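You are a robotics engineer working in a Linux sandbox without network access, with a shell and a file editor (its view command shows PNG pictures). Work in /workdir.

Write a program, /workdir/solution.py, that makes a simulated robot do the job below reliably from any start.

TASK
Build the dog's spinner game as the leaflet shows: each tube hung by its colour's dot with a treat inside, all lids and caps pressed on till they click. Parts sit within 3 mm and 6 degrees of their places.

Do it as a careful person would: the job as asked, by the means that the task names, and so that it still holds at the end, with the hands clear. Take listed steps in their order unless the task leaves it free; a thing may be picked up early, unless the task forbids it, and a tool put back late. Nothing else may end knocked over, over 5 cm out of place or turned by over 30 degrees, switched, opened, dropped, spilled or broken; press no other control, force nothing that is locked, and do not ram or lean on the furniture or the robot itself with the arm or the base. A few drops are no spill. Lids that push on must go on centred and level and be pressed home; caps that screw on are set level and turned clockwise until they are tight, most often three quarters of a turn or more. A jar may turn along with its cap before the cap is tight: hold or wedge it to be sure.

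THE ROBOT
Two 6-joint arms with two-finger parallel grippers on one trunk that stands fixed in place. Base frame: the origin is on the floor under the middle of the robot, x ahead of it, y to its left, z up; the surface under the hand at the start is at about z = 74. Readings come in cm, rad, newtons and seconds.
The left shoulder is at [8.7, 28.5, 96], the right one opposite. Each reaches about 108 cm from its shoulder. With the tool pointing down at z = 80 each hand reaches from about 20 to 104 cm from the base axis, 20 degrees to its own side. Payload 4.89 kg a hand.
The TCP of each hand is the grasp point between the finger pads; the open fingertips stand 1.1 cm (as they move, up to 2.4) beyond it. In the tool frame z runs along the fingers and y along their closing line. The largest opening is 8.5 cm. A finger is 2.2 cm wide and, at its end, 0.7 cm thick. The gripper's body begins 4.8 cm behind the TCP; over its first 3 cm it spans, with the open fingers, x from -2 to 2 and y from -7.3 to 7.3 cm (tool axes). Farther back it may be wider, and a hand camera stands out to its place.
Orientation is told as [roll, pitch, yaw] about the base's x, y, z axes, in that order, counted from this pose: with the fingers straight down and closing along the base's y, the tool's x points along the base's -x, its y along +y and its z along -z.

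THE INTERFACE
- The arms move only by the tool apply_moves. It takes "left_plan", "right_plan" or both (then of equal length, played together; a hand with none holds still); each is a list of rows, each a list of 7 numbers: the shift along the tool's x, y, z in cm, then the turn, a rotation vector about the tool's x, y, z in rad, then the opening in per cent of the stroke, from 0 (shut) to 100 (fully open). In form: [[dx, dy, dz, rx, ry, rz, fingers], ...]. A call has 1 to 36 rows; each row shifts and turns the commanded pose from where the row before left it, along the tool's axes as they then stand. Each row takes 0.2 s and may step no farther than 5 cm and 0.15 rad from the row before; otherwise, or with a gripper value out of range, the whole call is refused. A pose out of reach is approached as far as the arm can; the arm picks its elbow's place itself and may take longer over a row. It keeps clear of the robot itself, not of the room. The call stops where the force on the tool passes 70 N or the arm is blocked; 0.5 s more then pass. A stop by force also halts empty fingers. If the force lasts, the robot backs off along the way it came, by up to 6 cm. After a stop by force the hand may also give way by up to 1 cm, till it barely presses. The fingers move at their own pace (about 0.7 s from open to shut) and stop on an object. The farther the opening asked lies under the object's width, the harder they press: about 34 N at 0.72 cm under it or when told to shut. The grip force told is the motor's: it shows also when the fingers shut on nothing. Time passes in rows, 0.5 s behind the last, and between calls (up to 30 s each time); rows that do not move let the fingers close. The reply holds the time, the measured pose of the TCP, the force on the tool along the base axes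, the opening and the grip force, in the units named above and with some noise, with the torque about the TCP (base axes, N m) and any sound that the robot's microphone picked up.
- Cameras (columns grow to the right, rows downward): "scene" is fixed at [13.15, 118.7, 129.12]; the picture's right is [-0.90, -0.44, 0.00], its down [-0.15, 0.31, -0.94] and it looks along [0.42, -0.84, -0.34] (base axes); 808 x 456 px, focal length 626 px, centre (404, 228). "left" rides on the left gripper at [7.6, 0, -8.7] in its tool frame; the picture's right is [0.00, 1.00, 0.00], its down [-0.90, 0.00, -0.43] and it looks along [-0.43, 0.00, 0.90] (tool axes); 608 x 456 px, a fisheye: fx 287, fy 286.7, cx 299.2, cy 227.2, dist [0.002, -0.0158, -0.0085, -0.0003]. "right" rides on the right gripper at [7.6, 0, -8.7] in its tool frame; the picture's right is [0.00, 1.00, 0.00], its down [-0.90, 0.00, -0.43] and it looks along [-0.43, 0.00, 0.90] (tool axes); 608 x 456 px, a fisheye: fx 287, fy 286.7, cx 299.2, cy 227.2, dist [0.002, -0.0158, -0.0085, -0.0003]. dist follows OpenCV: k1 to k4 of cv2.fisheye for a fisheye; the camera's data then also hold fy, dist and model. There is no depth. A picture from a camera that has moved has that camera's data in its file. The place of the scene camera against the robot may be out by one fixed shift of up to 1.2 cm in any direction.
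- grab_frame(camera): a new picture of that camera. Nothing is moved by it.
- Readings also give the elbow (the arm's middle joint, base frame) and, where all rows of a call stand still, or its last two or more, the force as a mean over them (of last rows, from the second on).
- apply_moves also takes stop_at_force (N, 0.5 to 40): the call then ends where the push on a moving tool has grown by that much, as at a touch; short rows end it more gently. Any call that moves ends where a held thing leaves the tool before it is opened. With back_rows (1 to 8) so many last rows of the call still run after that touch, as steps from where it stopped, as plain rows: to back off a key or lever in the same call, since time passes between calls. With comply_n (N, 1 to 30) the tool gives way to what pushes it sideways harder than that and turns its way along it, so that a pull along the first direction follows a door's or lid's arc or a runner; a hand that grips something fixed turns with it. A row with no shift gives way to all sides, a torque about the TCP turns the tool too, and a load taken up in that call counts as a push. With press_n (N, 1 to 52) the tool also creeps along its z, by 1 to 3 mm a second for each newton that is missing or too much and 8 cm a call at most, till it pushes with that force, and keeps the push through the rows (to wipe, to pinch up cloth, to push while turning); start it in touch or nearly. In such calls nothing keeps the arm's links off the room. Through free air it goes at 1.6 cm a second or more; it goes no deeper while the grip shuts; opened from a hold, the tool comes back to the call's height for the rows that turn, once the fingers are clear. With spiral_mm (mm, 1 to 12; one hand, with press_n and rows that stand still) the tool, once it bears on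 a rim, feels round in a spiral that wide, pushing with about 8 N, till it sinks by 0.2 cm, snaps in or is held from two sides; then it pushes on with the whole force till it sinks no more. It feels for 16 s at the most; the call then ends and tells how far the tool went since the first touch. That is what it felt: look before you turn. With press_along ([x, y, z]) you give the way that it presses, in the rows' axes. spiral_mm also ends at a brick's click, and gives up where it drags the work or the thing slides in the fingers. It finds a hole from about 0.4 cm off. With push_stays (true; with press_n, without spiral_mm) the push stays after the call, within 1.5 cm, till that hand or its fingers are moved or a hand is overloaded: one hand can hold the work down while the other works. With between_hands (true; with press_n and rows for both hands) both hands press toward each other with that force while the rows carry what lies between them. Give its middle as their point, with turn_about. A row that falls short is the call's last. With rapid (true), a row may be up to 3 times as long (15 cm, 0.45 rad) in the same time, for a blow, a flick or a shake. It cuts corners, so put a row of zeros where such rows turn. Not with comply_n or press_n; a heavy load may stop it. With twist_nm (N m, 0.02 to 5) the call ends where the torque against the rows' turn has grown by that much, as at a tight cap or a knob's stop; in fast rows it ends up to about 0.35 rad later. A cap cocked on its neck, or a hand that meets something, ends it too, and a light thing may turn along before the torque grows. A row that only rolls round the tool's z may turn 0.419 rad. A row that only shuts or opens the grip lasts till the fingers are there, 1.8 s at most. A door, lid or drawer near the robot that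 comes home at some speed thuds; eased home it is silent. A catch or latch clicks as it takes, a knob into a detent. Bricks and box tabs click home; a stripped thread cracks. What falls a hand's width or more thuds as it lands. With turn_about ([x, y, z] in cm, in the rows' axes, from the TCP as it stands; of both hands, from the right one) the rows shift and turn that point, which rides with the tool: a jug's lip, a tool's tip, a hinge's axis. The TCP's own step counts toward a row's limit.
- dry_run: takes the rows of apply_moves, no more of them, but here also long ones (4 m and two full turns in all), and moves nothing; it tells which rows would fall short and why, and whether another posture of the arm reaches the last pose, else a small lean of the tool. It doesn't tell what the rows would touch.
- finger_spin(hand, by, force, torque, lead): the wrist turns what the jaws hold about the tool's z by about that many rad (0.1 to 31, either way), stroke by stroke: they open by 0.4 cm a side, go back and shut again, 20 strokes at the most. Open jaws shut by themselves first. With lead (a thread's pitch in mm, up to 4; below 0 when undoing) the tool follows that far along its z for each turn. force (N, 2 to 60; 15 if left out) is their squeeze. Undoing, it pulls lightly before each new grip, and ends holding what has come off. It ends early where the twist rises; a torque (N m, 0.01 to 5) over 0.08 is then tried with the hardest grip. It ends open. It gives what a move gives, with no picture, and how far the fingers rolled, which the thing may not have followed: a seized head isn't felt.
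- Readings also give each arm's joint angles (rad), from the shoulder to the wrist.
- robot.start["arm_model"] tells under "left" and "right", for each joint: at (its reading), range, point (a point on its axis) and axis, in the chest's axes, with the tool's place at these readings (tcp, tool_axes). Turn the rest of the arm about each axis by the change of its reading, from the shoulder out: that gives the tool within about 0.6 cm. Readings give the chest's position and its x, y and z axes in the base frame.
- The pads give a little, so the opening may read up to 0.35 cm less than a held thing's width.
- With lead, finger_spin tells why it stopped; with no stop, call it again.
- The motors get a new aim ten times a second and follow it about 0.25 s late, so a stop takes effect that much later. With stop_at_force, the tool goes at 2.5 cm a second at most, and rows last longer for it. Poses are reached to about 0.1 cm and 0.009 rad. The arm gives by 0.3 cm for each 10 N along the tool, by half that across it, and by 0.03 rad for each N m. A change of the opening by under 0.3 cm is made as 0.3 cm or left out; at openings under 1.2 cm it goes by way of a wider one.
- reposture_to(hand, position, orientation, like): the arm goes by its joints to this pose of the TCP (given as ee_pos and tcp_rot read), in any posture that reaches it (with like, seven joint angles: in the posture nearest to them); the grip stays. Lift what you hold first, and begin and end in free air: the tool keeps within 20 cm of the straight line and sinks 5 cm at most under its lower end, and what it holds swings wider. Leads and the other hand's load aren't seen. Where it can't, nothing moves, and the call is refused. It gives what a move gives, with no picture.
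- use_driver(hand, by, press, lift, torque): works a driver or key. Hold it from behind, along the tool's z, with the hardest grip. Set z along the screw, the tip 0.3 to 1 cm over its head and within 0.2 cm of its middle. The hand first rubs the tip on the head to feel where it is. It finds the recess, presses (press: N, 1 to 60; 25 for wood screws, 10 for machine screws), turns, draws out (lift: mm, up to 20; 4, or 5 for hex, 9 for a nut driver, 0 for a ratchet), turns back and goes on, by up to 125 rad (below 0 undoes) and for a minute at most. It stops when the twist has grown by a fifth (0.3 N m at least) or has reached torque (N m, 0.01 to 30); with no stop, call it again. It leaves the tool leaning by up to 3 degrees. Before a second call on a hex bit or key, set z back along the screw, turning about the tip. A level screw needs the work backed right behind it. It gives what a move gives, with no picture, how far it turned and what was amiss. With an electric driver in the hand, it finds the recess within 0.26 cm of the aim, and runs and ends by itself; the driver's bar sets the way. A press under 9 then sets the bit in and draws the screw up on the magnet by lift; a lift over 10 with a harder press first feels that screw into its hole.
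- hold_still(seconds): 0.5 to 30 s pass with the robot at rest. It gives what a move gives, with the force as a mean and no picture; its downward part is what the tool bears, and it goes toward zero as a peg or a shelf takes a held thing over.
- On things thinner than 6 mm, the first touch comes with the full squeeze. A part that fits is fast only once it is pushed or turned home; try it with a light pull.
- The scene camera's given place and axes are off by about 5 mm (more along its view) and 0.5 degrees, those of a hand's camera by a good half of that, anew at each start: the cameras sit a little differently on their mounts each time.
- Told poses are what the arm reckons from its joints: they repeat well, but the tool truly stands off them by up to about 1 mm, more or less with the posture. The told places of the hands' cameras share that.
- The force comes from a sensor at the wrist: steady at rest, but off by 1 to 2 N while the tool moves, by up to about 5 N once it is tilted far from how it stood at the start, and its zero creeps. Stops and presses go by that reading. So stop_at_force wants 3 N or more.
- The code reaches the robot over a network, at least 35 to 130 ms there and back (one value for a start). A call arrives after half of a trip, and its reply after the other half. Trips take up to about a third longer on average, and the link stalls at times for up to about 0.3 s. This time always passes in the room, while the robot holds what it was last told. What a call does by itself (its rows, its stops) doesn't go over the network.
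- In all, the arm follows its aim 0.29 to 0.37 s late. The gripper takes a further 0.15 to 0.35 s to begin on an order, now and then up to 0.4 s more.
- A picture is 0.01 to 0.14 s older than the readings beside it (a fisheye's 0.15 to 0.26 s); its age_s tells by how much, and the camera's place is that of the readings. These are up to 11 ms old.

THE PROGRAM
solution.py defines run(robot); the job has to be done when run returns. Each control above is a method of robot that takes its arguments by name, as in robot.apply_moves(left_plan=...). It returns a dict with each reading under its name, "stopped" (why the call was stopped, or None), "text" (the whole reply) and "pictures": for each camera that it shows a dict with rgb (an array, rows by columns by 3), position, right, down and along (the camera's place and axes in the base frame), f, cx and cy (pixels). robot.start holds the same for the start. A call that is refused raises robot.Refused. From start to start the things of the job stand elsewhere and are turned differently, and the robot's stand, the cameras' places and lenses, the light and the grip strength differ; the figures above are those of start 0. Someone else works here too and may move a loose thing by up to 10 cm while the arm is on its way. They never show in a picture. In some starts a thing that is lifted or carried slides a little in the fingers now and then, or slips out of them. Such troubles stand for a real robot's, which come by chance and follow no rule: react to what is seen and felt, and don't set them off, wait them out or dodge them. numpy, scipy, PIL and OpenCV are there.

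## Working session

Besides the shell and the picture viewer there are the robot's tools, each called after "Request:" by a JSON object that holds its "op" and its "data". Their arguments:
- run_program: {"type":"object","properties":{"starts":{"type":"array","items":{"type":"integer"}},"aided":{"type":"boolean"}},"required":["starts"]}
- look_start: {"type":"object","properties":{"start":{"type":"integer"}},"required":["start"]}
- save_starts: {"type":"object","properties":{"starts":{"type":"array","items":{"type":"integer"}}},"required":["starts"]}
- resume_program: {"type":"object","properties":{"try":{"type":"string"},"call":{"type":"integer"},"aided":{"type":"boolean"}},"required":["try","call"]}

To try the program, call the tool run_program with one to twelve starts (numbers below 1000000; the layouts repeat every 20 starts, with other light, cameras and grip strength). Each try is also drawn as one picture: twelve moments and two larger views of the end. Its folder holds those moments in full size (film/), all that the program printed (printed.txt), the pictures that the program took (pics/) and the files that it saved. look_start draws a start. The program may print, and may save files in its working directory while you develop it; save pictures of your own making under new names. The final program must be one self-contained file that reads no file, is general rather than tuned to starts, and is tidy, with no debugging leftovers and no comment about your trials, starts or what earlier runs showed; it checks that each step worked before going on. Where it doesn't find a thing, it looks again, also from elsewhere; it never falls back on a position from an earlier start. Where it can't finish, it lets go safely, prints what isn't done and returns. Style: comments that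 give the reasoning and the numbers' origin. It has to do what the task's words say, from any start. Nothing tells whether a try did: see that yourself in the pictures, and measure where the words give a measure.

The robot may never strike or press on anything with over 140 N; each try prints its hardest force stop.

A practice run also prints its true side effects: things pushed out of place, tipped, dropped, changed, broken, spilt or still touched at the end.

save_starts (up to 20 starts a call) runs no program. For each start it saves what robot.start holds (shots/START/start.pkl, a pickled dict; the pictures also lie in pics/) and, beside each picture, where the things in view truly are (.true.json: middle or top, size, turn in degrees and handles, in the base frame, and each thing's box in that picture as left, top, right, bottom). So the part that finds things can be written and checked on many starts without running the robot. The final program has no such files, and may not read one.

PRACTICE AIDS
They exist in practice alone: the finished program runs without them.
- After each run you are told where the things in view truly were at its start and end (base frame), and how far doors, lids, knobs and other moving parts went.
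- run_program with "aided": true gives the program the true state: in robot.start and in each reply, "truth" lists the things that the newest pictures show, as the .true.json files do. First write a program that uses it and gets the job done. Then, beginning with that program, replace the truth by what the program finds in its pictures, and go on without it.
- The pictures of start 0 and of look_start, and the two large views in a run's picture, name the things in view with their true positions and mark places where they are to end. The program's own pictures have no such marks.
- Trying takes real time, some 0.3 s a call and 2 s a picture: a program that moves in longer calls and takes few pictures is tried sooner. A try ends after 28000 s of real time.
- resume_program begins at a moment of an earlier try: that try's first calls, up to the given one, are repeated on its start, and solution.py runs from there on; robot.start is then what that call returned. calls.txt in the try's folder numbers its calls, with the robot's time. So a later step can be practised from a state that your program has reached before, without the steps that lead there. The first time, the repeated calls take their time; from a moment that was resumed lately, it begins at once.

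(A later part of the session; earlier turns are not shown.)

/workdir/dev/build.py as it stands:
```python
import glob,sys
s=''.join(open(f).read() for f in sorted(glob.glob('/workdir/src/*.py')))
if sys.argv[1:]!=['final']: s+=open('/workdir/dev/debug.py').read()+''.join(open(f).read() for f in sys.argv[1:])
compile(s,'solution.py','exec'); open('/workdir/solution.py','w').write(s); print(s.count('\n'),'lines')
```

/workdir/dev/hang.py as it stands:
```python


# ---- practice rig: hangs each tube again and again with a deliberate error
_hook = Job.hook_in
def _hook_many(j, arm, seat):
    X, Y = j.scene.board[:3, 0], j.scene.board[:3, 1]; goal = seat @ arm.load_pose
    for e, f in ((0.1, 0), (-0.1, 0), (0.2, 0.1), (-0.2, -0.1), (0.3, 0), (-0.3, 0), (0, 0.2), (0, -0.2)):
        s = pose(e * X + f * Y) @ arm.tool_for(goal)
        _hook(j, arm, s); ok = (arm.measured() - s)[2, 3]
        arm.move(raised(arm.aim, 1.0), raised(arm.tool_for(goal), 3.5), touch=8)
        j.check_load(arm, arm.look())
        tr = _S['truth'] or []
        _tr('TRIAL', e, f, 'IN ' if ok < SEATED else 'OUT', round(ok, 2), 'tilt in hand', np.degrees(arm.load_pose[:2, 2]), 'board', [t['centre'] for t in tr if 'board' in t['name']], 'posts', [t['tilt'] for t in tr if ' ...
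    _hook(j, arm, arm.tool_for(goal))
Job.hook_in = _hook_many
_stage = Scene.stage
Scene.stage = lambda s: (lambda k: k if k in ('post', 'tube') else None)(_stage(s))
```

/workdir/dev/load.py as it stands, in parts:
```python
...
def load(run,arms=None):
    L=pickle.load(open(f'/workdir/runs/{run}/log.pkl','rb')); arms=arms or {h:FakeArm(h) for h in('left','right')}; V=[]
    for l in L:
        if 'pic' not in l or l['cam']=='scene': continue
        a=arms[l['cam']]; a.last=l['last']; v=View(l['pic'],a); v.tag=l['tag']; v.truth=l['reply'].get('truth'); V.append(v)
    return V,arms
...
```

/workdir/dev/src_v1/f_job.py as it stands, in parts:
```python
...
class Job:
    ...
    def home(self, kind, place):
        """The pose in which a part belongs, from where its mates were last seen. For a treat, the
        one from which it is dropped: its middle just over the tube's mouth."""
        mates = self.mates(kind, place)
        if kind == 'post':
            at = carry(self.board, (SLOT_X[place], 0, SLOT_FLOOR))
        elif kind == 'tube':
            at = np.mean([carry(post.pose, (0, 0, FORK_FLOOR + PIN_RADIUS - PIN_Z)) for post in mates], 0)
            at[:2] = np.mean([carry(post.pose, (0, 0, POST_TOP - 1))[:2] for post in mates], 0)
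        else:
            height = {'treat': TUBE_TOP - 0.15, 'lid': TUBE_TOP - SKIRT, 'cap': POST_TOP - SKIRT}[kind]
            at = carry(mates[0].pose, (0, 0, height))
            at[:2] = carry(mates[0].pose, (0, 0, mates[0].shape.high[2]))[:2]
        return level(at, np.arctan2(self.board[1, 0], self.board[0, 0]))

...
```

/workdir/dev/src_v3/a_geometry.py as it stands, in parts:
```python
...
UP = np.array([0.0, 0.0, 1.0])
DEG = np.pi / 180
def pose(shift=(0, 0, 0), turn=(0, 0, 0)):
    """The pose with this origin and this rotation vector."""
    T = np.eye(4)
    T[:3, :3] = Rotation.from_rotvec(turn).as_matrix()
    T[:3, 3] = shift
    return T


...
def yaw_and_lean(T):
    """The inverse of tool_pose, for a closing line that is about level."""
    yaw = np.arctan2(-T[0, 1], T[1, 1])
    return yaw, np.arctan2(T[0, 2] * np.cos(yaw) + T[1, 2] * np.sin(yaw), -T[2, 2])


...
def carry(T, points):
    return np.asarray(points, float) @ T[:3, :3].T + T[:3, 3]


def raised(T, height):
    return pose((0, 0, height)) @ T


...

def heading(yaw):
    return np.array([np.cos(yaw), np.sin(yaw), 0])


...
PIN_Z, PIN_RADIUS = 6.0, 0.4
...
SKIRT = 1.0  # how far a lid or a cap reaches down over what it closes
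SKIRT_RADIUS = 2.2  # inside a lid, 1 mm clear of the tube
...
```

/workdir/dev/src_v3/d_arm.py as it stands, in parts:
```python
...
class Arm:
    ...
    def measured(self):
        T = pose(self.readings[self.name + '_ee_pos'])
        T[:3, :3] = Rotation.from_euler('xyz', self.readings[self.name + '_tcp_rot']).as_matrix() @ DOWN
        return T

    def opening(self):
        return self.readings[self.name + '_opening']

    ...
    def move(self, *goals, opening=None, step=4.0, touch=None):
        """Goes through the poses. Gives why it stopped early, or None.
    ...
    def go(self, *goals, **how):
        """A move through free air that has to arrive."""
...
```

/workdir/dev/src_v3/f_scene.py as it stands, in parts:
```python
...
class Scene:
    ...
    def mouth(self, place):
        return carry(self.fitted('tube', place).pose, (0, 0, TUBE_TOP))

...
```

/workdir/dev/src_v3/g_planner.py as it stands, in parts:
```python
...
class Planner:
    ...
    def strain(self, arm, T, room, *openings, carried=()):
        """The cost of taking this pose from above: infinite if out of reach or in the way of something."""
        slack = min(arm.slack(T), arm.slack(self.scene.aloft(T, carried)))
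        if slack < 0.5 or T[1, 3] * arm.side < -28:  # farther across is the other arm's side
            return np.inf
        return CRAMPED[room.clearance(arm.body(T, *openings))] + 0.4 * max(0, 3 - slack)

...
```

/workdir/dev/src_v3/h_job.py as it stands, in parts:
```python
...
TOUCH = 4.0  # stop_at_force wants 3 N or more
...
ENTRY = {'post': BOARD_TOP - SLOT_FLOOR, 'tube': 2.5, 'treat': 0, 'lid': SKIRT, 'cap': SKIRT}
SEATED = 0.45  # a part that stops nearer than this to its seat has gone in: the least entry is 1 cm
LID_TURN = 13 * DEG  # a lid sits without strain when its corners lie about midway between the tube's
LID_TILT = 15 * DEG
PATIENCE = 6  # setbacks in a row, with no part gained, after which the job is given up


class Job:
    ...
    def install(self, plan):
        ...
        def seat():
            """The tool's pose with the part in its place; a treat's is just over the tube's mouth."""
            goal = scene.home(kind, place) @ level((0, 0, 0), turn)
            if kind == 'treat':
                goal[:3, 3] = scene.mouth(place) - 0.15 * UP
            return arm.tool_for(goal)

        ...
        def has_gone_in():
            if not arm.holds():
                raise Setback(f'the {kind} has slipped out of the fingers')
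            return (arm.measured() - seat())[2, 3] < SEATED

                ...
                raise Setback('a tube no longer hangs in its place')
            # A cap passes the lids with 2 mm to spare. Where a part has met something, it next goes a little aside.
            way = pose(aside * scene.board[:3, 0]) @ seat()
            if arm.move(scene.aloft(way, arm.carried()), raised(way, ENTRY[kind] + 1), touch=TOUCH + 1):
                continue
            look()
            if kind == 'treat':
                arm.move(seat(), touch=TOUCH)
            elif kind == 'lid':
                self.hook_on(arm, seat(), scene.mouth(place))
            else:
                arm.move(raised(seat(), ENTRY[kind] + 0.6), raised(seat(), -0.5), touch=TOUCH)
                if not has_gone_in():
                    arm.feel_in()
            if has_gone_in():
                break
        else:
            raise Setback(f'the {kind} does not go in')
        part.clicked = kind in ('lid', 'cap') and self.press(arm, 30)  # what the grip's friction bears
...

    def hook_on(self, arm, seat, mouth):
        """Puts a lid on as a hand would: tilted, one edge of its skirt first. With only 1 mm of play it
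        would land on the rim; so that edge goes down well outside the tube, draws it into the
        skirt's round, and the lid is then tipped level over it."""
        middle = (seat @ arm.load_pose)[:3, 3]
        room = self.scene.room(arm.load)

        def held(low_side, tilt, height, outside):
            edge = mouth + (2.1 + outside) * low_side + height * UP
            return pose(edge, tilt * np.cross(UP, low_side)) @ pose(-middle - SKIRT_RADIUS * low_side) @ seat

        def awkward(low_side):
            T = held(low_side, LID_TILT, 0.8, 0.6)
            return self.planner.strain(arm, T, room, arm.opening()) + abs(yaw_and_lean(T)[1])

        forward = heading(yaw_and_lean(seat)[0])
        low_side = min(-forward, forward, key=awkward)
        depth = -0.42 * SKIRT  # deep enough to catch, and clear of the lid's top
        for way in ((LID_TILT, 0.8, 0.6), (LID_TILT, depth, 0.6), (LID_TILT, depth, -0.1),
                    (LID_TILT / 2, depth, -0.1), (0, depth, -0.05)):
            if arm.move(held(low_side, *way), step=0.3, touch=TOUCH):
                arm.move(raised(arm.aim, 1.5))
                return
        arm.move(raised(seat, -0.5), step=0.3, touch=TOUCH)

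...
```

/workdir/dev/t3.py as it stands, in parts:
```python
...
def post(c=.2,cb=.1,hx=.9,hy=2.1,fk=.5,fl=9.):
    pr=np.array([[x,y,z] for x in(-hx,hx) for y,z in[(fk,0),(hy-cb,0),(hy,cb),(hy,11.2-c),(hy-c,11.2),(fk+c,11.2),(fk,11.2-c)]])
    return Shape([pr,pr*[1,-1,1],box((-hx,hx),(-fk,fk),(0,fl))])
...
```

```bash
cd /workdir && cat > dev/ed.py <<'E'
def _p(f): return '/workdir/'+(f if '/' in f else 'src/'+f+'.py')
def sub(f,a,b,c=1):
    f=_p(f); s=open(f).read(); assert a in s,(f,a); open(f,'w').write(s.replace(a,b,c))
def cut(f,a,b,new):
    """replace from a up to (not including) b"""
    f=_p(f); s=open(f).read(); i=s.index(a); j=s.index(b,i); open(f,'w').write(s[:i]+new+s[j:])
E
python3 - <<'E'
import sys; sys.path.insert(0,'dev')
from ed import *
sub('h_job',"""            elif kind == 'lid':
                self.hook_on(arm, seat(), scene.mouth(place))
""","""            elif kind == 'tube':
                self.hook_in(arm, seat())
            elif kind == 'lid':
                self.hook_on(arm, seat(), scene.mouth(place))
""")
cut('h_job',"    def hook_on(self, arm, seat, mouth):","        depth = -0.42 * SKIRT",'''    def side_to_lower(self, arm, seat, line):
        """The way along a level line toward which the hand tilts its load more easily."""
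        room = self.scene.room(arm.load)

        def awkward(side):
            T = raised(tilted(seat, seat[:3, 3], side, LID_TILT), 3)
            return self.planner.strain(arm, T, room, arm.opening()) + abs(yaw_and_lean(T)[1])

        return min(-line, line, key=awkward)

    def hook_in(self, arm, seat):
        """Hangs a tube as a hand would: tilted, one hub first. The hubs have only 1 mm of play between
        the posts; so the low one goes down well clear of its post until the high one lands on the
        other, and is then laid against its post, which lets the high one in."""
        low_side = self.side_to_lower(arm, seat, self.scene.board[:3, 0])
        T = pose(-HUB_OFFSET * low_side) @ tilted(seat, carry(seat @ arm.load_pose, (0, 0, PIN_Z)), low_side, TUBE_TILT)
        if arm.move(raised(T, ENTRY['tube'] + 0.5), raised(T, ENTRY['tube'] - 1.2), touch=TOUCH):
            lifted = raised(T, (arm.measured() - T)[2, 3] + 0.2)
            arm.move(lifted, pose(2 * HUB_OFFSET * low_side) @ lifted, step=0.3, touch=TOUCH)
        arm.move(raised(arm.aim, -0.7), raised(seat, 0.5), raised(seat, -0.5), step=0.3, touch=TOUCH)

    def hook_on(self, arm, seat, mouth):
        """Puts a lid on in the same way, one edge of its skirt first. With only 1 mm of play it
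        would land on the rim; so that edge goes down well outside the tube, draws it into the
        skirt's round, and the lid is then tipped level over it."""
        low_side = self.side_to_lower(arm, seat, heading(yaw_and_lean(seat)[0]))
        edge = (seat @ arm.load_pose)[:3, 3] + SKIRT_RADIUS * low_side

        def held(tilt, height, outside):
            return pose(mouth + (2.1 + outside) * low_side + height * UP - edge) @ tilted(seat, edge, low_side, tilt)

''')
sub('h_job',"held(low_side, *way)","held(*way)")
sub('h_job',"LID_TILT = 15 * DEG\n","""LID_TILT = 15 * DEG
# Tilted so, a tube has one hub 4 mm under the other; with the offset, its foot keeps 2 mm off a post.
TUBE_TILT, HUB_OFFSET = 4 * DEG, 0.25
""")
sub('a_geometry',"def heading(yaw):",'''def tilted(T, about, low_side, angle):
    """The pose tilted about a point, so that it dips toward a level direction."""
    return pose(about, angle * np.cross(UP, low_side)) @ pose(-about) @ T


def heading(yaw):''')
E
python3 dev/build.py dev/hang.py
```

```text
2013 lines
```

Request:
{"op": "run_program", "data": {"starts": [59,41], "aided": true}}

```text
start 59: the program ran to its end; ended at 662 s after 344 calls; force stops 0; side effects: none; picture: runs/037_start59/film.png
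truly, at the start (base frame, cm): spinner board middle [65.2, -10.0, 75.3], turned 92.0 degrees; forked post middle [78.4, -24.2, 79.6], turned -81.0 degrees; forked post middle [77.7, -29.8, 79.6], turned -127.0 degrees; forked post middle [46.3, -23.0, 79.6], turned 49.0 degrees; forked post middle [68.8, -44.3, 79.6], turned 2.0 degrees; red tube middle [54.9, -33.4, 78.6], turned 2.0 degrees; treat ball middle [42.1, -11.4, 75.1], turned 6.0 degrees; yellow tube middle [68.9, -35.6, 78.6], turned -52.0 degrees; treat ball middle [76.0, -13.7, 75.1], turned 9.0 degrees; blue tube middle [43.7, -34.1, 78.6], turned 15.0 degrees; treat ball middle [45.2, -4.0, 75.1], turned 41.0 degrees; post cap middle [72.2, 12.5, 74.8], turned -145.0 degrees; post cap middle [73.0, 21.8, 74.8], turned 59.0 degrees; post cap middle [46.0, 7.5, 74.8], turned -109.0 degrees; post cap middle [55.6, 12.2, 74.8], turned -69.0 degrees; tube lid middle [50.2, 29.1, 74.7], turned -138.0 degrees
truly, at the end (base frame, cm): spinner board middle [65.2, -10.0, 75.3], turned 92.0 degrees; forked post middle [64.8, 1.7, 80.6], turned -88.0 degrees; forked post middle [65.1, -6.1, 80.6], turned -88.0 degrees; forked post middle [65.4, -13.9, 80.6], turned 92.0 degrees; forked post middle [65.6, -21.6, 80.6], turned 92.0 degrees; red tube middle [65.5, -17.7, 83.0], turned -88.0 degrees; treat ball middle [42.1, -11.4, 75.1], turned 6.0 degrees; yellow tube middle [65.2, -10.0, 83.0], turned -88.0 degrees; treat ball middle [76.0, -13.7, 75.1], turned 9.0 degrees; blue tube middle [64.9, -2.3, 83.0], turned 92.0 degrees; treat ball middle [45.2, -4.0, 75.1], turned 41.0 degrees; post cap middle [72.2, 12.5, 74.8], turned -145.0 degrees; post cap middle [73.0, 21.8, 74.8], turned 59.0 degrees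; post cap middle [46.0, 7.5, 74.8], turned -109.0 degrees; post cap middle [55.6, 12.2, 74.8], turned -69.0 degrees; tube lid middle [50.2, 29.1, 74.7], turned -138.0 degrees
Looking again: the right arm did not arrive: stopped in row 5 (right hand): the held thing left the tool; the commanded pose is now the measured one
Not done: treat 1 is not in its place; treat 2 is not in its place; treat 3 is not in its place; lid 1 is not in its place; lid 2 is not in its place; lid 3 is not in its place; cap 1 is not in its place; cap 2 is not in its place; cap 3 is not in its place; cap 4 is not in its place

start 41: the program ran to its end; ended at 505 s after 282 calls; force stops 0; side effects: none; picture: runs/037_start41/film.png
truly, at the start (base frame, cm): spinner board middle [70.2, -5.1, 75.3], turned -91.0 degrees; forked post middle [86.2, -42.3, 79.6], turned -162.0 degrees; forked post middle [51.6, -38.1, 79.6], turned -134.0 degrees; forked post middle [80.8, -23.0, 79.6], turned 10.0 degrees; forked post middle [67.6, -50.2, 79.6], turned 43.0 degrees; red tube middle [63.8, -30.6, 78.6], turned -93.0 degrees; treat ball middle [50.5, -24.3, 75.1], turned -176.0 degrees; yellow tube middle [71.3, -28.2, 78.6], turned -112.0 degrees; treat ball middle [85.0, -26.8, 75.1], turned -74.0 degrees; blue tube middle [56.2, -29.0, 78.6], turned -93.0 degrees; treat ball middle [56.4, -21.8, 75.1], turned -125.0 degrees; post cap middle [84.2, 7.7, 74.8], turned -27.0 degrees; post cap middle [72.2, 25.5, 74.8], turned -117.0 degrees; post cap middle [64.1, 16.2, 74.8], turned -83.0 degrees; post cap middle [51.3, 17.2, 74.8], turned -140.0 degrees; tube lid middle [51.7, 25.6, 74.7], turned 127.0 degrees
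truly, at the end (base frame, cm): spinner board middle [70.2, -5.0, 75.3], turned -91.0 degrees; forked post middle [70.0, -16.7, 80.6], turned -90.0 degrees; forked post middle [70.3, 6.6, 80.6], turned -90.0 degrees; forked post middle [70.1, -9.0, 80.6], turned 89.0 degrees; forked post middle [70.2, -1.1, 80.6], turned 90.0 degrees; red tube middle [70.3, 2.8, 83.0], turned -90.0 degrees; treat ball middle [50.5, -24.3, 75.1], turned -176.0 degrees; yellow tube middle [70.2, -5.1, 83.0], turned -91.0 degrees; treat ball middle [85.0, -26.8, 75.1], turned -74.0 degrees; blue tube middle [70.1, -12.8, 83.0], turned -91.0 degrees; treat ball middle [56.4, -21.8, 75.1], turned -125.0 degrees; post cap middle [84.2, 7.7, 74.8], turned -27.0 degrees; post cap middle [72.2, 25.5, 74.8], turned -117.0 degrees; post cap middle [64.1, 16.2, 74.8], turned -83.0 degrees; post cap middle [51.3, 17.2, 74.8], turned -140.0 degrees; tube lid middle [51.7, 25.6, 74.7], turned 127.0 degrees
Not done: treat 1 is not in its place; treat 2 is not in its place; treat 3 is not in its place; lid 1 is not in its place; lid 2 is not in its place; lid 3 is not in its place; cap 1 is not in its place; cap 2 is not in its place; cap 3 is not in its place; cap 4 is not in its place
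```

```bash
cd /workdir && grep -hE "TRIAL|INSTALL tube|SETBACK" runs/037*/trace.txt | cut -c1-150; awk '/INSTALL tube/{f=1} f{print}' runs/037_start41/trace.txt | cut -c1-130 | head -42
```

```text
[115] INSTALL tube 0
[125] TRIAL 0.1 0 IN  0.16 tilt in hand [-0.53  0.11] board [[70.2, -5.0, 75.3]] posts [0, 0, 0, 0]
[130] TRIAL -0.1 0 IN  -0.19 tilt in hand [-0.53  0.11] board [[70.2, -5.0, 75.3]] posts [0, 0, 0, 0]
[135] TRIAL 0.2 0.1 IN  0.19 tilt in hand [-0.53  0.11] board [[70.2, -5.0, 75.3]] posts [0, 0, 0, 0]
[140] TRIAL -0.2 -0.1 IN  -0.21 tilt in hand [-0.53  0.11] board [[70.2, -5.0, 75.3]] posts [0, 0, 0, 0]
[145] TRIAL 0.3 0 OUT 1.7 tilt in hand [-0.53  0.11] board [[70.2, -5.0, 75.3]] posts [0, 0, 0, 0]
[150] TRIAL -0.3 0 IN  -0.19 tilt in hand [-0.53  0.11] board [[70.2, -5.0, 75.3]] posts [0, 0, 0, 0]
[155] TRIAL 0 0.2 IN  -0.18 tilt in hand [-0.53  0.11] board [[70.2, -5.0, 75.3]] posts [0, 0, 0, 0]
[160] TRIAL 0 -0.2 IN  0.09 tilt in hand [-0.53  0.11] board [[70.2, -5.0, 75.3]] posts [0, 0, 0, 0]
[173] INSTALL tube 2
[183] TRIAL 0.1 0 IN  0.25 tilt in hand [-0.29  0.17] board [[70.2, -5.0, 75.3]] posts [1, 0, 0, 0]
[188] TRIAL -0.1 0 IN  -0.0 tilt in hand [-0.29  0.17] board [[70.2, -5.0, 75.3]] posts [0, 0, 0, 0]
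[193] TRIAL 0.2 0.1 IN  0.28 tilt in hand [-0.29  0.17] board [[70.2, -5.0, 75.3]] posts [0, 0, 0, 0]
[198] TRIAL -0.2 -0.1 IN  0.02 tilt in hand [-0.29  0.17] board [[70.2, -5.0, 75.3]] posts [1, 0, 0, 0]
[203] TRIAL 0.3 0 OUT 1.86 tilt in hand [-1.38  0.17] board [[70.2, -5.0, 75.3]] posts [0, 0, 0, 0]
[207] TRIAL -0.3 0 IN  -0.14 tilt in hand [-1.38  0.17] board [[70.2, -5.0, 75.3]] posts [0, 0, 0, 0]
[212] TRIAL 0 0.2 IN  0.16 tilt in hand [-1.38  0.17] board [[70.2, -5.0, 75.3]] posts [0, 0, 0, 0]
[217] TRIAL 0 -0.2 IN  -0.14 tilt in hand [-1.38  0.17] board [[70.2, -5.0, 75.3]] posts [0, 0, 0, 0]
[230] INSTALL tube 1
[240] TRIAL 0.1 0 IN  -0.01 tilt in hand [-1.94  0.39] board [[70.2, -5.0, 75.3]] posts [0, 0, 0, 0]
[245] TRIAL -0.1 0 IN  0.02 tilt in hand [-1.94  0.39] board [[70.2, -5.0, 75.3]] posts [0, 0, 0, 1]
[250] TRIAL 0.2 0.1 IN  0.01 tilt in hand [-1.94  0.39] board [[70.2, -5.0, 75.3]] posts [0, 0, 0, 0]
[254] TRIAL -0.2 -0.1 IN  0.19 tilt in hand [-1.94  0.39] board [[70.2, -5.0, 75.3]] posts [0, 0, 0, 0]
[259] TRIAL 0.3 0 OUT 1.92 tilt in hand [-1.94  0.39] board [[70.2, -5.0, 75.3]] posts [0, 0, 0, 0]
[263] TRIAL -0.3 0 IN  0.22 tilt in hand [-1.94  0.39] board [[70.2, -5.0, 75.3]] posts [0, 0, 0, 1]
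[268] TRIAL 0 0.2 IN  -0.01 tilt in hand [-1.94  0.39] board [[70.2, -5.0, 75.3]] posts [0, 0, 0, 0]
[273] TRIAL 0 -0.2 IN  -0.0 tilt in hand [-1.94  0.39] board [[70.2, -5.0, 75.3]] posts [0, 0, 0, 0]
[52] SETBACK the right arm did not arrive: stopped in row 5 (right hand): the held thing left the tool; the commanded pose is now the measured one
[180] INSTALL tube 1
[190] TRIAL 0.1 0 IN  -0.07 tilt in hand [-0.27  0.17] board [[65.2, -10.0, 75.3]] posts [0, 0, 0, 0]
[195] TRIAL -0.1 0 IN  -0.11 tilt in hand [-0.27  0.17] board [[65.2, -10.0, 75.3]] posts [0, 0, 0, 0]
[200] TRIAL 0.2 0.1 IN  0.2 tilt in hand [-0.27  0.17] board [[65.2, -10.0, 75.3]] posts [0, 1, 0, 0]
[204] TRIAL -0.2 -0.1 IN  -0.1 tilt in hand [-0.27  0.17] board [[65.2, -10.0, 75.3]] posts [0, 0, 0, 0]
[209] TRIAL 0.3 0 OUT 1.79 tilt in hand [-0.27  0.17] board [[65.2, -10.0, 75.3]] posts [0, 0, 0, 0]
[213] TRIAL -0.3 0 IN  -0.1 tilt in hand [-0.27  0.17] board [[65.2, -10.0, 75.3]] posts [0, 0, 0, 0]
[218] TRIAL 0 0.2 IN  -0.11 tilt in hand [-0.27  0.17] board [[65.2, -10.0, 75.3]] posts [0, 0, 0, 0]
[223] TRIAL 0 -0.2 IN  0.19 tilt in hand [-0.27  0.17] board [[65.2, -10.0, 75.3]] posts [0, 0, 0, 0]
[236] INSTALL tube 0
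[246] TRIAL 0.1 0 IN  -0.1 tilt in hand [-0.42 -0.4 ] board [[65.2, -10.0, 75.3]] posts [0, 0, 0, 0]
[251] TRIAL -0.1 0 IN  -0.09 tilt in hand [-0.42 -0.4 ] board [[65.2, -10.0, 75.3]] posts [0, 0, 0, 0]
[256] TRIAL 0.2 0.1 IN  0.25 tilt in hand [-0.42 -0.4 ] board [[65.2, -10.0, 75.3]] posts [0, 0, 1, 0]
[260] TRIAL -0.2 -0.1 IN  -0.09 tilt in hand [-0.42 -0.4 ] board [[65.2, -10.0, 75.3]] posts [0, 0, 0, 0]
[265] TRIAL 0.3 0 OUT 1.8 tilt in hand [-0.42 -0.4 ] board [[65.2, -10.0, 75.3]] posts [0, 0, 0, 0]
[269] TRIAL -0.3 0 IN  0.25 tilt in hand [-0.42 -0.4 ] board [[65.2, -10.0, 75.3]] posts [0, 0, 0, 0]
[274] TRIAL 0 0.2 OUT 2.02 tilt in hand [-0.42 -0.4 ] board [[65.2, -10.0, 75.3]] posts [0, 0, 0, 0]
[279] TRIAL 0 -0.2 IN  -0.08 tilt in hand [-0.42 -0.4 ] board [[65.2, -10.0, 75.3]] posts [0, 0, 0, 0]
[292] INSTALL tube 2
[302] TRIAL 0.1 0 IN  0.02 tilt in hand [-0.23 -0.17] board [[65.2, -10.0, 75.3]] posts [0, 0, 0, 0]
[307] TRIAL -0.1 0 IN  0.04 tilt in hand [-0.23 -0.17] board [[65.2, -10.0, 75.3]] posts [0, 1, 0, 0]
[311] TRIAL 0.2 0.1 IN  0.05 tilt in hand [-0.23 -0.17] board [[65.2, -10.0, 75.3]] posts [0, 0, 0, 0]
[316] TRIAL -0.2 -0.1 IN  0.33 tilt in hand [-0.23 -0.17] board [[65.2, -10.0, 75.3]] posts [0, 1, 0, 0]
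[320] TRIAL 0.3 0 IN  0.04 tilt in hand [-0.23 -0.17] board [[65.2, -10.0, 75.3]] posts [0, 1, 0, 0]
[325] TRIAL -0.3 0 OUT 1.91 tilt in hand [-0.23 -0.17] board [[65.2, -10.0, 75.3]] posts [0, 0, 0, 0]
[330] TRIAL 0 0.2 IN  0.25 tilt in hand [-2.55 -0.17] board [[65.2, -10.0, 75.3]] posts [0, 1, 0, 0]
[335] TRIAL 0 -0.2 IN  -0.07 tilt in hand [-2.55 -0.17] board [[65.2, -10.0, 75.3]] posts [0, 1, 0, 0]
[115] INSTALL tube 0
[118]    load [-0.13 -0.    3.36] [-0.53  0.11] sup [0.49 0.7 ] at [70.36  2.92 92.  ] tilt 0.6 | err [ 0.06  0.22 -0.1 ] tt 0 yaw
[118]    board 1.0 at [70.24 -4.99 75.44] tilt 0.0 | err [0.04 0.01 0.14] tt 0 yaw 0.4
[119]    move r z 89.98 miss [ 0.03 -0.02  0.01] F [ 0.11  0.16 -0.57] op 4.03 37.9  
[120]    load [-0.13  0.    3.36] [-0.53  0.11] sup [0.72 0.73] at [70.36  2.8  86.64] tilt 0.2 | err [ 0.06  0.2  -0.06] tt 1 yaw
[120]    board 1.0 at [70.22 -4.96 75.4 ] tilt 0.0 | err [0.02 0.04 0.1 ] tt 0 yaw 0.4
[121]    move r z 88.24 miss [-0.01 -0.01 -0.47] F [-0.1  0.5  1.2] op 4.03 37.5  TOUCH
[122]    move r z 88.4 miss [ 0.08 -0.    0.04] F [ 0.6  -0.53 -0.59] op 4.03 37.3  
[123]    move r z 86.62 miss [ 0.06 -0.04 -0.66] F [0.1 0.5 0.4] op 4.03 37.4  TOUCH
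[124]    move r z 89.93 miss [0.03 0.03 0.03] F [ 0.32  0.3  -0.8 ] op 4.03 37.3  
[125]    load [-0.13  0.01  3.36] [-0.53  0.11] sup [0.69 0.71] at [70.28  2.82 86.57] tilt 0.2 | err [ 0.08  0.22 -0.13] tt 0 yaw
[125] TRIAL 0.1 0 IN  0.16 tilt in hand [-0.53  0.11] board [[70.2, -5.0, 75.3]] posts [0, 0, 0, 0]
[126]    move r z 88.23 miss [ 0.02  0.01 -0.46] F [-0.5  0.3  0.2] op 4.03 38.0  TOUCH
[127]    move r z 88.42 miss [0.   0.01 0.01] F [ 0.56 -0.49 -0.81] op 4.03 37.1  
[128]    move r z 86.27 miss [-0.02 -0.   -0.31] F [-0.6  -0.49  3.93] op 4.03 37.3  TOUCH
[129]    move r z 89.91 miss [ 0.02 -0.01  0.05] F [ 0.22  0.32 -1.39] op 4.03 37.4  
[130]    load [-0.14  0.01  3.36] [-0.53  0.11] sup [0.66 0.72] at [70.29  2.8  86.52] tilt 0.2 | err [-0.01  0.2  -0.18] tt 0 yaw
[130] TRIAL -0.1 0 IN  -0.19 tilt in hand [-0.53  0.11] board [[70.2, -5.0, 75.3]] posts [0, 0, 0, 0]
[131]    move r z 88.24 miss [ 0.01  0.   -0.47] F [ 0.3 -0.5  0.5] op 4.03 36.8  TOUCH
[132]    move r z 88.44 miss [0.   0.01 0.  ] F [ 0.32 -0.61 -0.6 ] op 4.03 37.6  
[133]    move r z 86.65 miss [ 0.03 -0.07 -0.69] F [-0.1  0.6  0.4] op 4.03 37.5  TOUCH
[134]    move r z 89.98 miss [ 0.02  0.01 -0.02] F [ 0.45  0.2  -1.49] op 4.03 37.1  
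[135]    load [-0.14  0.01  3.36] [-0.53  0.11] sup [0.69 0.72] at [70.3   2.8  86.62] tilt 0.2 | err [ 0.    0.2  -0.08] tt 0 yaw
[135] TRIAL 0.2 0.1 IN  0.19 tilt in hand [-0.53  0.11] board [[70.2, -5.0, 75.3]] posts [0, 0, 0, 0]
[136]    move r z 88.18 miss [ 0.01 -0.05 -0.41] F [ 0.4 -0.6  0.8] op 4.03 37.0  TOUCH
[137]    move r z 88.37 miss [ 0.   -0.02  0.01] F [ 0.33 -0.47 -0.95] op 4.03 37.6  
[138]    move r z 86.25 miss [ 0.06 -0.02 -0.29] F [-0.1  0.2  0.5] op 4.03 37.6  TOUCH
[139]    move r z 89.99 miss [-0.   -0.   -0.03] F [ 0.02  0.61 -1.31] op 4.03 37.5  
[140]    load [-0.14  0.01  3.36] [-0.53  0.11] sup [0.67 0.71] at [70.31  2.8  86.64] tilt 0.2 | err [ 0.01  0.2  -0.06] tt 0 yaw
[140] TRIAL -0.2 -0.1 IN  -0.21 tilt in hand [-0.53  0.11] board [[70.2, -5.0, 75.3]] posts [0, 0, 0, 0]
[141]    move r z 88.25 miss [-0.    0.02 -0.48] F [0.6 0.3 0.2] op 4.03 37.1  TOUCH
[142]    move r z 88.41 miss [-0.03 -0.03  0.04] F [ 0.45 -0.48 -0.85] op 4.03 37.3  
[143]    move r z 88.16 miss [-0.42  0.09 -2.2 ] F [0.2 0.2 0. ] op 4.03 37.6  TOUCH
[144]    move r z 89.99 miss [ 0.01  0.   -0.03] F [ 0.45  0.34 -1.24] op 4.03 37.0  
[145]    load [-0.15  0.01  3.36] [-0.53  0.11] sup [0.64 0.67] at [70.33  2.79 86.65] tilt 0.2 | err [ 0.03  0.19 -0.15] tt 0 yaw
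[145] TRIAL 0.3 0 OUT 1.7 tilt in hand [-0.53  0.11] board [[70.2, -5.0, 75.3]] posts [0, 0, 0, 0]
[146]    move r z 88.19 miss [ 0.09 -0.06 -0.42] F [ 0.3 -0.2  0.8] op 4.03 37.4  TOUCH
[147]    move r z 88.36 miss [-0.01 -0.05  0.03] F [ 0.58 -0.47 -1.15] op 4.03 36.9  
[148]    move r z 86.27 miss [-0.06 -0.04 -0.31] F [-0.1 -0.6  1.1] op 4.03 37.8  TOUCH
[149]    move r z 89.91 miss [0.   0.03 0.05] F [ 0.08  0.27 -1.3 ] op 4.03 37.2  
[150]    load [-0.15  0.02  3.36] [-0.53  0.11] sup [0.64 0.71] at [70.31  2.8  86.56] tilt 0.3 | err [ 0.11  0.2  -0.14] tt 0 yaw
[150] TRIAL -0.3 0 IN  -0.19 tilt in hand [-0.53  0.11] board [[70.2, -5.0, 75.3]] posts [0, 0, 0, 0]
```

```bash
cd /workdir && for f in runs/037*/trace.txt runs/035_start56/trace.txt; do grep -B2 -A3 "CONFIRM tube" $f | cut -c1-130; done; python3 - <<'E'
import pickle
L=pickle.load(open('/workdir/runs/035_start56/calls.pkl','rb'))
for n in range(555,566):
    print(n+1,L[n][0],[(t['name'],t['centre'],t['tilt']) for t in L[n][2].get('truth') or [] if t['name'].endswith(' tube') and t['centre'][2]>82])
E
```

```text
[163]    move r z 86.56 miss [ 0.03 -0.06 -0.6 ] F [ 0.3  0.8 -0.3] op 4.03 37.7  TOUCH
[164]    move r z 86.57 miss [-0.   -0.   -0.01] F [ 0.51  0.68 -0.59] op 5.15 0.1  
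[164] CONFIRM tube 0
[167]    board 1.0 at [70.3  -4.98 75.35] tilt 0.0 | err [0.1  0.02 0.05] tt 0 yaw 0.4
[167]    gone? tube 0 False 0.7
[167] PICK tube right [ 56.29 -28.95  74.08] up 1.0 yaw/lean [72.  0.] w 4.1 6.1 cost 0.1
--
[220]    move r z 86.57 miss [-0.02 -0.   -0.64] F [0.5 0.3 1.1] op 4.03 36.8  TOUCH
[221]    move r z 86.58 miss [ 0.01 -0.   -0.01] F [0.53 0.24 0.41] op 5.15 0.0  
[221] CONFIRM tube 2
[224]    board 0.99 at [70.21 -4.96 75.42] tilt 0.0 | err [0.01 0.04 0.12] tt 0 yaw 0.4
[224]    gone? tube 2 False 0.78
[224] PICK tube right [ 71.35 -28.22  74.08] up 1.0 yaw/lean [53.  0.] w 4.1 6.1 cost 0.1
--
[276]    move r z 86.19 miss [-0.    0.   -0.47] F [0.  0.7 1.2] op 4.09 37.5  TOUCH
[277]    move r z 86.19 miss [0. 0. 0.] F [0.31 0.79 0.52] op 5.15 0.0  
[277] CONFIRM tube 1
[280]    board 1.0 at [70.24 -4.98 75.4 ] tilt 0.0 | err [0.04 0.02 0.1 ] tt 0 yaw 0.4
[280]    gone? tube 1 False 0.58
[282] END cpu 21
[226]    move r z 86.48 miss [-0.02  0.01 -0.65] F [ 0.4 -0.1  1.1] op 4.03 31.3  TOUCH
[227]    move r z 86.48 miss [ 0.  0. -0.] F [0.51 0.18 0.58] op 5.14 0.0  
[227] CONFIRM tube 1
[230]    board 1.0 at [65.25 -9.99 75.26] tilt 0.0 | err [ 0.05  0.01 -0.04] tt 0 yaw 0.0
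[230]    gone? tube 1 False 0.6
[230] PICK tube right [ 54.75 -33.89  74.06] up 1.0 yaw/lean [16.  0.] w 4.1 6.1 cost 0.0
--
[282]    move r z 86.26 miss [ 0.    0.03 -0.41] F [0.3 0.  1.3] op 4.03 31.4  TOUCH
[283]    move r z 86.26 miss [-0.01 -0.    0.  ] F [0.37 0.3  0.46] op 5.14 0.0  
[283] CONFIRM tube 0
[286]    board 1.0 at [65.25 -9.99 75.27] tilt 0.0 | err [ 0.05  0.01 -0.03] tt 0 yaw 0.0
[286]    gone? tube 0 False 0.74
[286] PICK tube right [ 43.71 -34.21  74.06] up 1.0 yaw/lean [0. 0.] w 4.1 6.1 cost 0.0
--
[338]    move r z 86.22 miss [-0.03  0.03 -0.4 ] F [-0.1  0.6  1.2] op 4.03 31.6  TOUCH
[339]    move r z 86.22 miss [-0. -0.  0.] F [0.15 0.1  0.53] op 5.14 0.0  
[339] CONFIRM tube 2
[342]    board 1.0 at [65.24 -9.98 75.27] tilt 0.0 | err [ 0.04  0.02 -0.03] tt 0 yaw 0.0
[342]    gone? tube 2 False 0.74
[344] END cpu 74
[557]    move r z 86.65 miss [ 0.05 -0.04 -0.82] F [-0.5 -0.6  1.5] op 4.03 40.1  TOUCH
[558]    move r z 86.65 miss [ 0.01 -0.    0.  ] F [-0.26 -0.64  0.45] op 5.15 0.0  
[558] CONFIRM tube 0
[561]    board 1.0 at [70.97 -8.65 75.34] tilt 0.0 | err [0.07 0.05 0.04] tt 0 yaw -0.3
[561]    gone? tube 0 False 0.77
[561] PICK tube right [ 50.63 -29.4   74.1 ] up 1.0 yaw/lean [15.  0.] w 4.1 6.1 cost 0.0
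--
[643]    move r z 86.24 miss [-0.   -0.03 -0.48] F [-0.9 -0.7  0.6] op 4.03 41.2  TOUCH
[644]    move r z 86.24 miss [-0.  0. -0.] F [-0.63 -0.67  0.25] op 5.15 0.0  
[644] CONFIRM tube 1
[647]    board 1.0 at [70.88 -8.67 75.35] tilt 0.0 | err [-0.02  0.03  0.05] tt 0 yaw -0.3
[647]    gone? tube 1 False 0.67
[647] SETBACK no tube is seen where it can be taken
556 grab_frame [('red tube', [71.2, -1.0, 86.5], 0)]
557 apply_moves [('red tube', [71.2, -1.0, 83.3], 1)]
558 apply_moves [('red tube', [71.0, -0.9, 83.0], 0)]
559 apply_moves [('red tube', [71.0, -0.9, 83.0], 0)]
560 apply_moves [('red tube', [71.0, -0.9, 83.0], 0)]
561 grab_frame [('red tube', [71.0, -0.9, 83.0], 0)]
562 apply_moves [('red tube', [71.0, -0.9, 83.0], 0)]
563 grab_frame [('red tube', [71.0, -0.9, 83.0], 0)]
564 apply_moves [('red tube', [71.0, -0.9, 83.0], 0)]
565 grab_frame [('red tube', [71.0, -0.9, 83.0], 0)]
566 apply_moves [('red tube', [71.0, -0.9, 83.0], 0)]
```

```bash
cd /workdir && python3 - <<'E'
import sys; sys.path.insert(0,'dev')
from ed import *
sub('h_job',"pose(2 * HUB_OFFSET * low_side) @ lifted","pose((HUB_OFFSET + 0.4) * low_side) @ lifted")
sub('h_job',"SEATED = 0.45  # a part that stops nearer than this to its seat has gone in: the least entry is 1 cm\n",
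"""# A part that stops nearer than this to its seat has gone in. A hub can stay 3 mm higher, on the edge
# of the fork's floor, until the tube is let go.
SEATED = {'post': 0.45, 'tube': 0.8, 'treat': 0.45, 'lid': 0.45, 'cap': 0.45}
""")
sub('h_job',"[2, 3] < SEATED","[2, 3] < SEATED[kind]")
E
sed -i 's/ok < SEATED/ok < 0.8/' dev/hang.py
cat dev/replay.py dev/cases.py dev/scenes.py /tmp/j.py; ls v/scenes; python3 - <<'E'
import pickle
L=pickle.load(open('/workdir/runs/035_start58/calls.pkl','rb'))
print([t for t in L[405][2]['truth'] if 'post' in t['name']][0])
E
```

```text
"""Offline access to a run: views[n] for the call index n (1-based as in trace) with truth."""
import sys,glob,pickle,os,re
sys.path.insert(0,'/workdir/dev')
from load import *
def replay(run):
    d=f'/workdir/runs/{run}'; L=pickle.load(open(d+'/calls.pkl','rb')); last=pickle.load(open(d+'/start0.pkl','rb'))
    files=sorted(glob.glob(d+'/pics/*.png'),key=lambda f:int(os.path.basename(f).split('_')[0]))
    files=[f for f in files if not os.path.basename(f).startswith('000_')]
    arms={h:FakeArm(h) for h in('left','right')}; V={}; k=0
    tr=open(d+'/trace.txt').read()
    m=re.findall(r'SURVEY.*?\[array\(\[(.*?)\]\), array\(\[(.*?)\]\)\]',tr)
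    if m:
        for h,s in zip(('right','left'),m[0]): arms[h].mount=np.array(eval('['+s+']'))
    if os.path.exists(d+'/mounts.pkl'):
        for h,(mo,ca) in pickle.load(open(d+'/mounts.pkl','rb')).items(): arms[h].mount=mo; arms[h].cast=ca
    for n,(name,kw,r) in enumerate(L,1):
        if name=='grab_frame':
            c=kw['camera']; f=files[k]; k+=1; assert c in f,(f,c)
            if c=='scene': continue
            p=dict(r['pictures'][c]); p['rgb']=cv2.imread(f)[:,:,::-1]; arms[c].last=last
            v=View(p,arms[c]); v.truth=r.get('truth'); v.file=f; v.n=n; V[n]=v
        elif 'left_ee_pos' in r: last=r
    return V,arms,L
if __name__=='__main__':
    V,_,_=replay(sys.argv[1]); ims=[]
    for n in map(int,sys.argv[4:]):
        n=min(V,key=lambda k:abs(k-n)); im=V[n].rgb[:,:,::-1].copy(); cv2.putText(im,str(n),(4,20),0,.7,(0,255,255),2); ims.append(im)
    montage(ims,int(sys.argv[2]),'/workdir/v/m.png',float(sys.argv[3]))
"""Offline test of the search for fallen parts on recorded surveys, with the rest of the scene from truth."""
from replay import *
NAMES={'forked post':'post','tube lid':'lid','post cap':'cap','treat ball':'treat','red tube':'tube','yellow tube':'tube','blue tube':'tube','spinner board':'board'}
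COL={'red':RED,'yellow':YELLOW,'blue':BLUE}
def surveys(run):
    tr=open(f'/workdir/runs/{run}/trace.txt').read().split('\n'); out=[]; a=None; seen=set()
    for l in tr:
        m=re.match(r'\[(\d+)\] (SETBACK|SURVEY)',l)
        if not m: continue
        if m[2]=='SETBACK': a=int(m[1]); new='drop' in l or 'left the tool' in l or 'slipped' in l
        elif a is not None and new: out.append((a,int(m[1]))); a=None
    return out
def truth(views):
    T=[]
    for v in views[::-1]:
        for t in v.truth or []:
            if t['name'] in NAMES and not any(u['name']==t['name'] and np.linalg.norm(np.subtract(u['centre'],t['centre']))<1.5 for u in T): T.append(t)
    return T
def scene_of(views,T):
    s=Scene(); s.table=74.03; s.dots=(RED,YELLOW,BLUE); targets=[]
    for t in T:
        k=NAMES[t['name']]; P=level((*t['centre'][:2],t['centre'][2]-SHAPES[k].centre[2]+.03),t['yaw']*DEG)
        if k=='board': s.board=P
        elif k!='treat' and t['tilt']>5: targets.append(t)
        else: s.parts.append(Part(k,COL.get(t['name'].split()[0]) or COLOURS[k],P,0 if t['centre'][2]>80.2 else None))
    return s,targets
if __name__=='__main__':
  for run in sys.argv[1:]:
    run,_,only=run.partition(':'); V,_,_=replay(run)
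    for a,b in surveys(run):
        if only and a!=int(only): continue
        views=[v for n,v in V.items() if a<n<=b]; s,targets=scene_of(views,truth(views))
        if not targets: continue
        for vs in (views[:12],views):
            t0=time.time(); sv=Survey(vs,s.table); top=sv.table_top(); wall=sv.wall(s.board)
            sv.discount([(sh,T) for sh,T in s.things() if sh in (SHAPES['board'],SHAPES['post'],SHAPES['treat'])])
            kind=NAMES[targets[0]['name']]; colour=COL.get(targets[0]['name'].split()[0]) or COLOURS[kind]
            board=covered([(SHAPES['board'],s.board)],0); area=top&(XS<wall+4)[:,None]&~covered(s.things('board'),0.6)
            places=[(r,area&~covered([(SHAPES['board'],s.board)],-2)) for r in RESTS[kind]]+[(raised(r,BOARD_TOP),area&board) for r in RESTS[kind]]
            r=sv.search(kind,colour,places,len(targets)+2,s.things()); out=''
            for T,g in r[:len(targets)+1]:
                c=carry(T,SHAPES[kind].centre); t=min(targets,key=lambda t:np.linalg.norm(c-t['centre'])); e=np.linalg.norm(c-t['centre'])
                out+=f" | g {g:.2f} "+(f"err {e:.1f} tilt {np.degrees(np.arccos(T[2,2])):.0f}/{t['tilt']}" if e<5 else f"BOGUS {c.round()}")+('C' if sv.saw_closely(c) else '')
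            print(run[-7:],a,len(vs),len(targets),out,round(time.time()-t0),flush=True)
"""Recorded drop cases -> scenes (rest from truth, the fallen part by find_parts), pickled to v/scenes/."""
from cases import *
os.makedirs('/workdir/v/scenes',exist_ok=True)
for run in sys.argv[1:]:
    run,_,only=run.partition(':'); V,_,_=replay(run)
    for a,b in surveys(run):
        if only and a!=int(only): continue
        views=[v for n,v in V.items() if a<n<=b]; s,targets=scene_of(views,truth(views))
        if not targets: continue
        t0=time.time(); kind=NAMES[targets[0]['name']]; colour=COL.get(targets[0]['name'].split()[0]) or COLOURS[kind]
        s.missing=lambda:[(kind,colour,len(targets)-len(s.parts)+n0)] if len(s.parts)-n0<len(targets) else []; n0=len(s.parts)
        sv=Survey(views[:12],s.table); s.top=sv.table_top(); s.wall=sv.wall(s.board)
        hints=s.find_parts(sv,True,[]); near=lambda p:min(np.linalg.norm(p-t['centre']) for t in targets)
        out='hints '+str([round(near(h),1) for h in hints])
        close=[v for v in views[12:] if any(np.linalg.norm(v.camera()[:3,3]-t['centre'])<31 for t in targets)][:6]
        s.find_parts(Survey(views[:12]+close,s.table),True,[np.array(t['centre']) for t in targets])
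        print(run[-7:],a,[(np.round(t['centre']).tolist(),t['tilt']) for t in targets],out,'close',len(close),'found',[(round(near(p.middle()),1),round(np.degrees(np.arccos(p.pose[2,2])))) for p in s.parts[n0:]],round(time.time()-t0),flush=True)
        del s.missing
        for p in s.parts:
            if p.place is not None and p.kind in('post','cap'): p.place=int(np.argmin(abs(np.array(SLOT_X)-carry(inverse(s.board),p.pose[:3,3])[0])))
            elif p.place is not None: p.place=int(np.argmin(abs(np.array(DOT_X)-carry(inverse(s.board),p.pose[:3,3])[0])))
        d=dict(s.__dict__); d['parts']=[(p.kind,p.colour,p.pose,p.place) for p in s.parts]; pickle.dump(d,open(f'/workdir/v/scenes/{run[-2:]}_{a}.pkl','wb'))
import sys; sys.path.insert(0,'/workdir/dev')
from cases import *
V,_,_=replay('035_start57'); views=[v for n,v in V.items() if 634<n<=667]; s,t=scene_of(views,truth(views)); print(t)
sv=Survey(views,s.table); s.top=sv.table_top(); s.wall=94.4
_f=fit
def fit2(*a,**k):
    r=_f(*a,**k); print('  fit',a[3],round(r[1],2),r[0][:3,2].round(2),r[0][:3,0].round(2)); return r
import load; load.fit=fit2
P=s.likely_poses(sv,'tube',YELLOW,3,True)[0]; ims=[]
for T in (P,end_for_end('tube',P)):
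    T,g=sv.judge('tube',YELLOW,T,[]); print(g); vs=sv.nearest_views('tube',T,[]); ims+=[draw(v,[(SHAPES['tube'],T)],size=300) for v in vs]
montage(ims,4,'/workdir/v/m.png',1)
45_116.pkl
47_145.pkl
47_205.pkl
48_134.pkl
48_202.pkl
48_274.pkl
48_56.pkl
49_150.pkl
49_209.pkl
49_56.pkl
50_141.pkl
50_259.pkl
50_331.pkl
50_464.pkl
50_56.pkl
51_161.pkl
51_317.pkl
51_57.pkl
52_150.pkl
52_238.pkl
52_312.pkl
52_386.pkl
52_57.pkl
53_267.pkl
53_390.pkl
53_56.pkl
mc2_2.pkl
mc2_64.pkl
mc3_8.pkl
{'name': 'forked post', 'centre': [58.9, -12.6, 79.6], 'size': [1.8, 4.2, 11.2], 'yaw': -99.0, 'tilt': 0, 'foot_top_z': [74.0, 85.2]}
```

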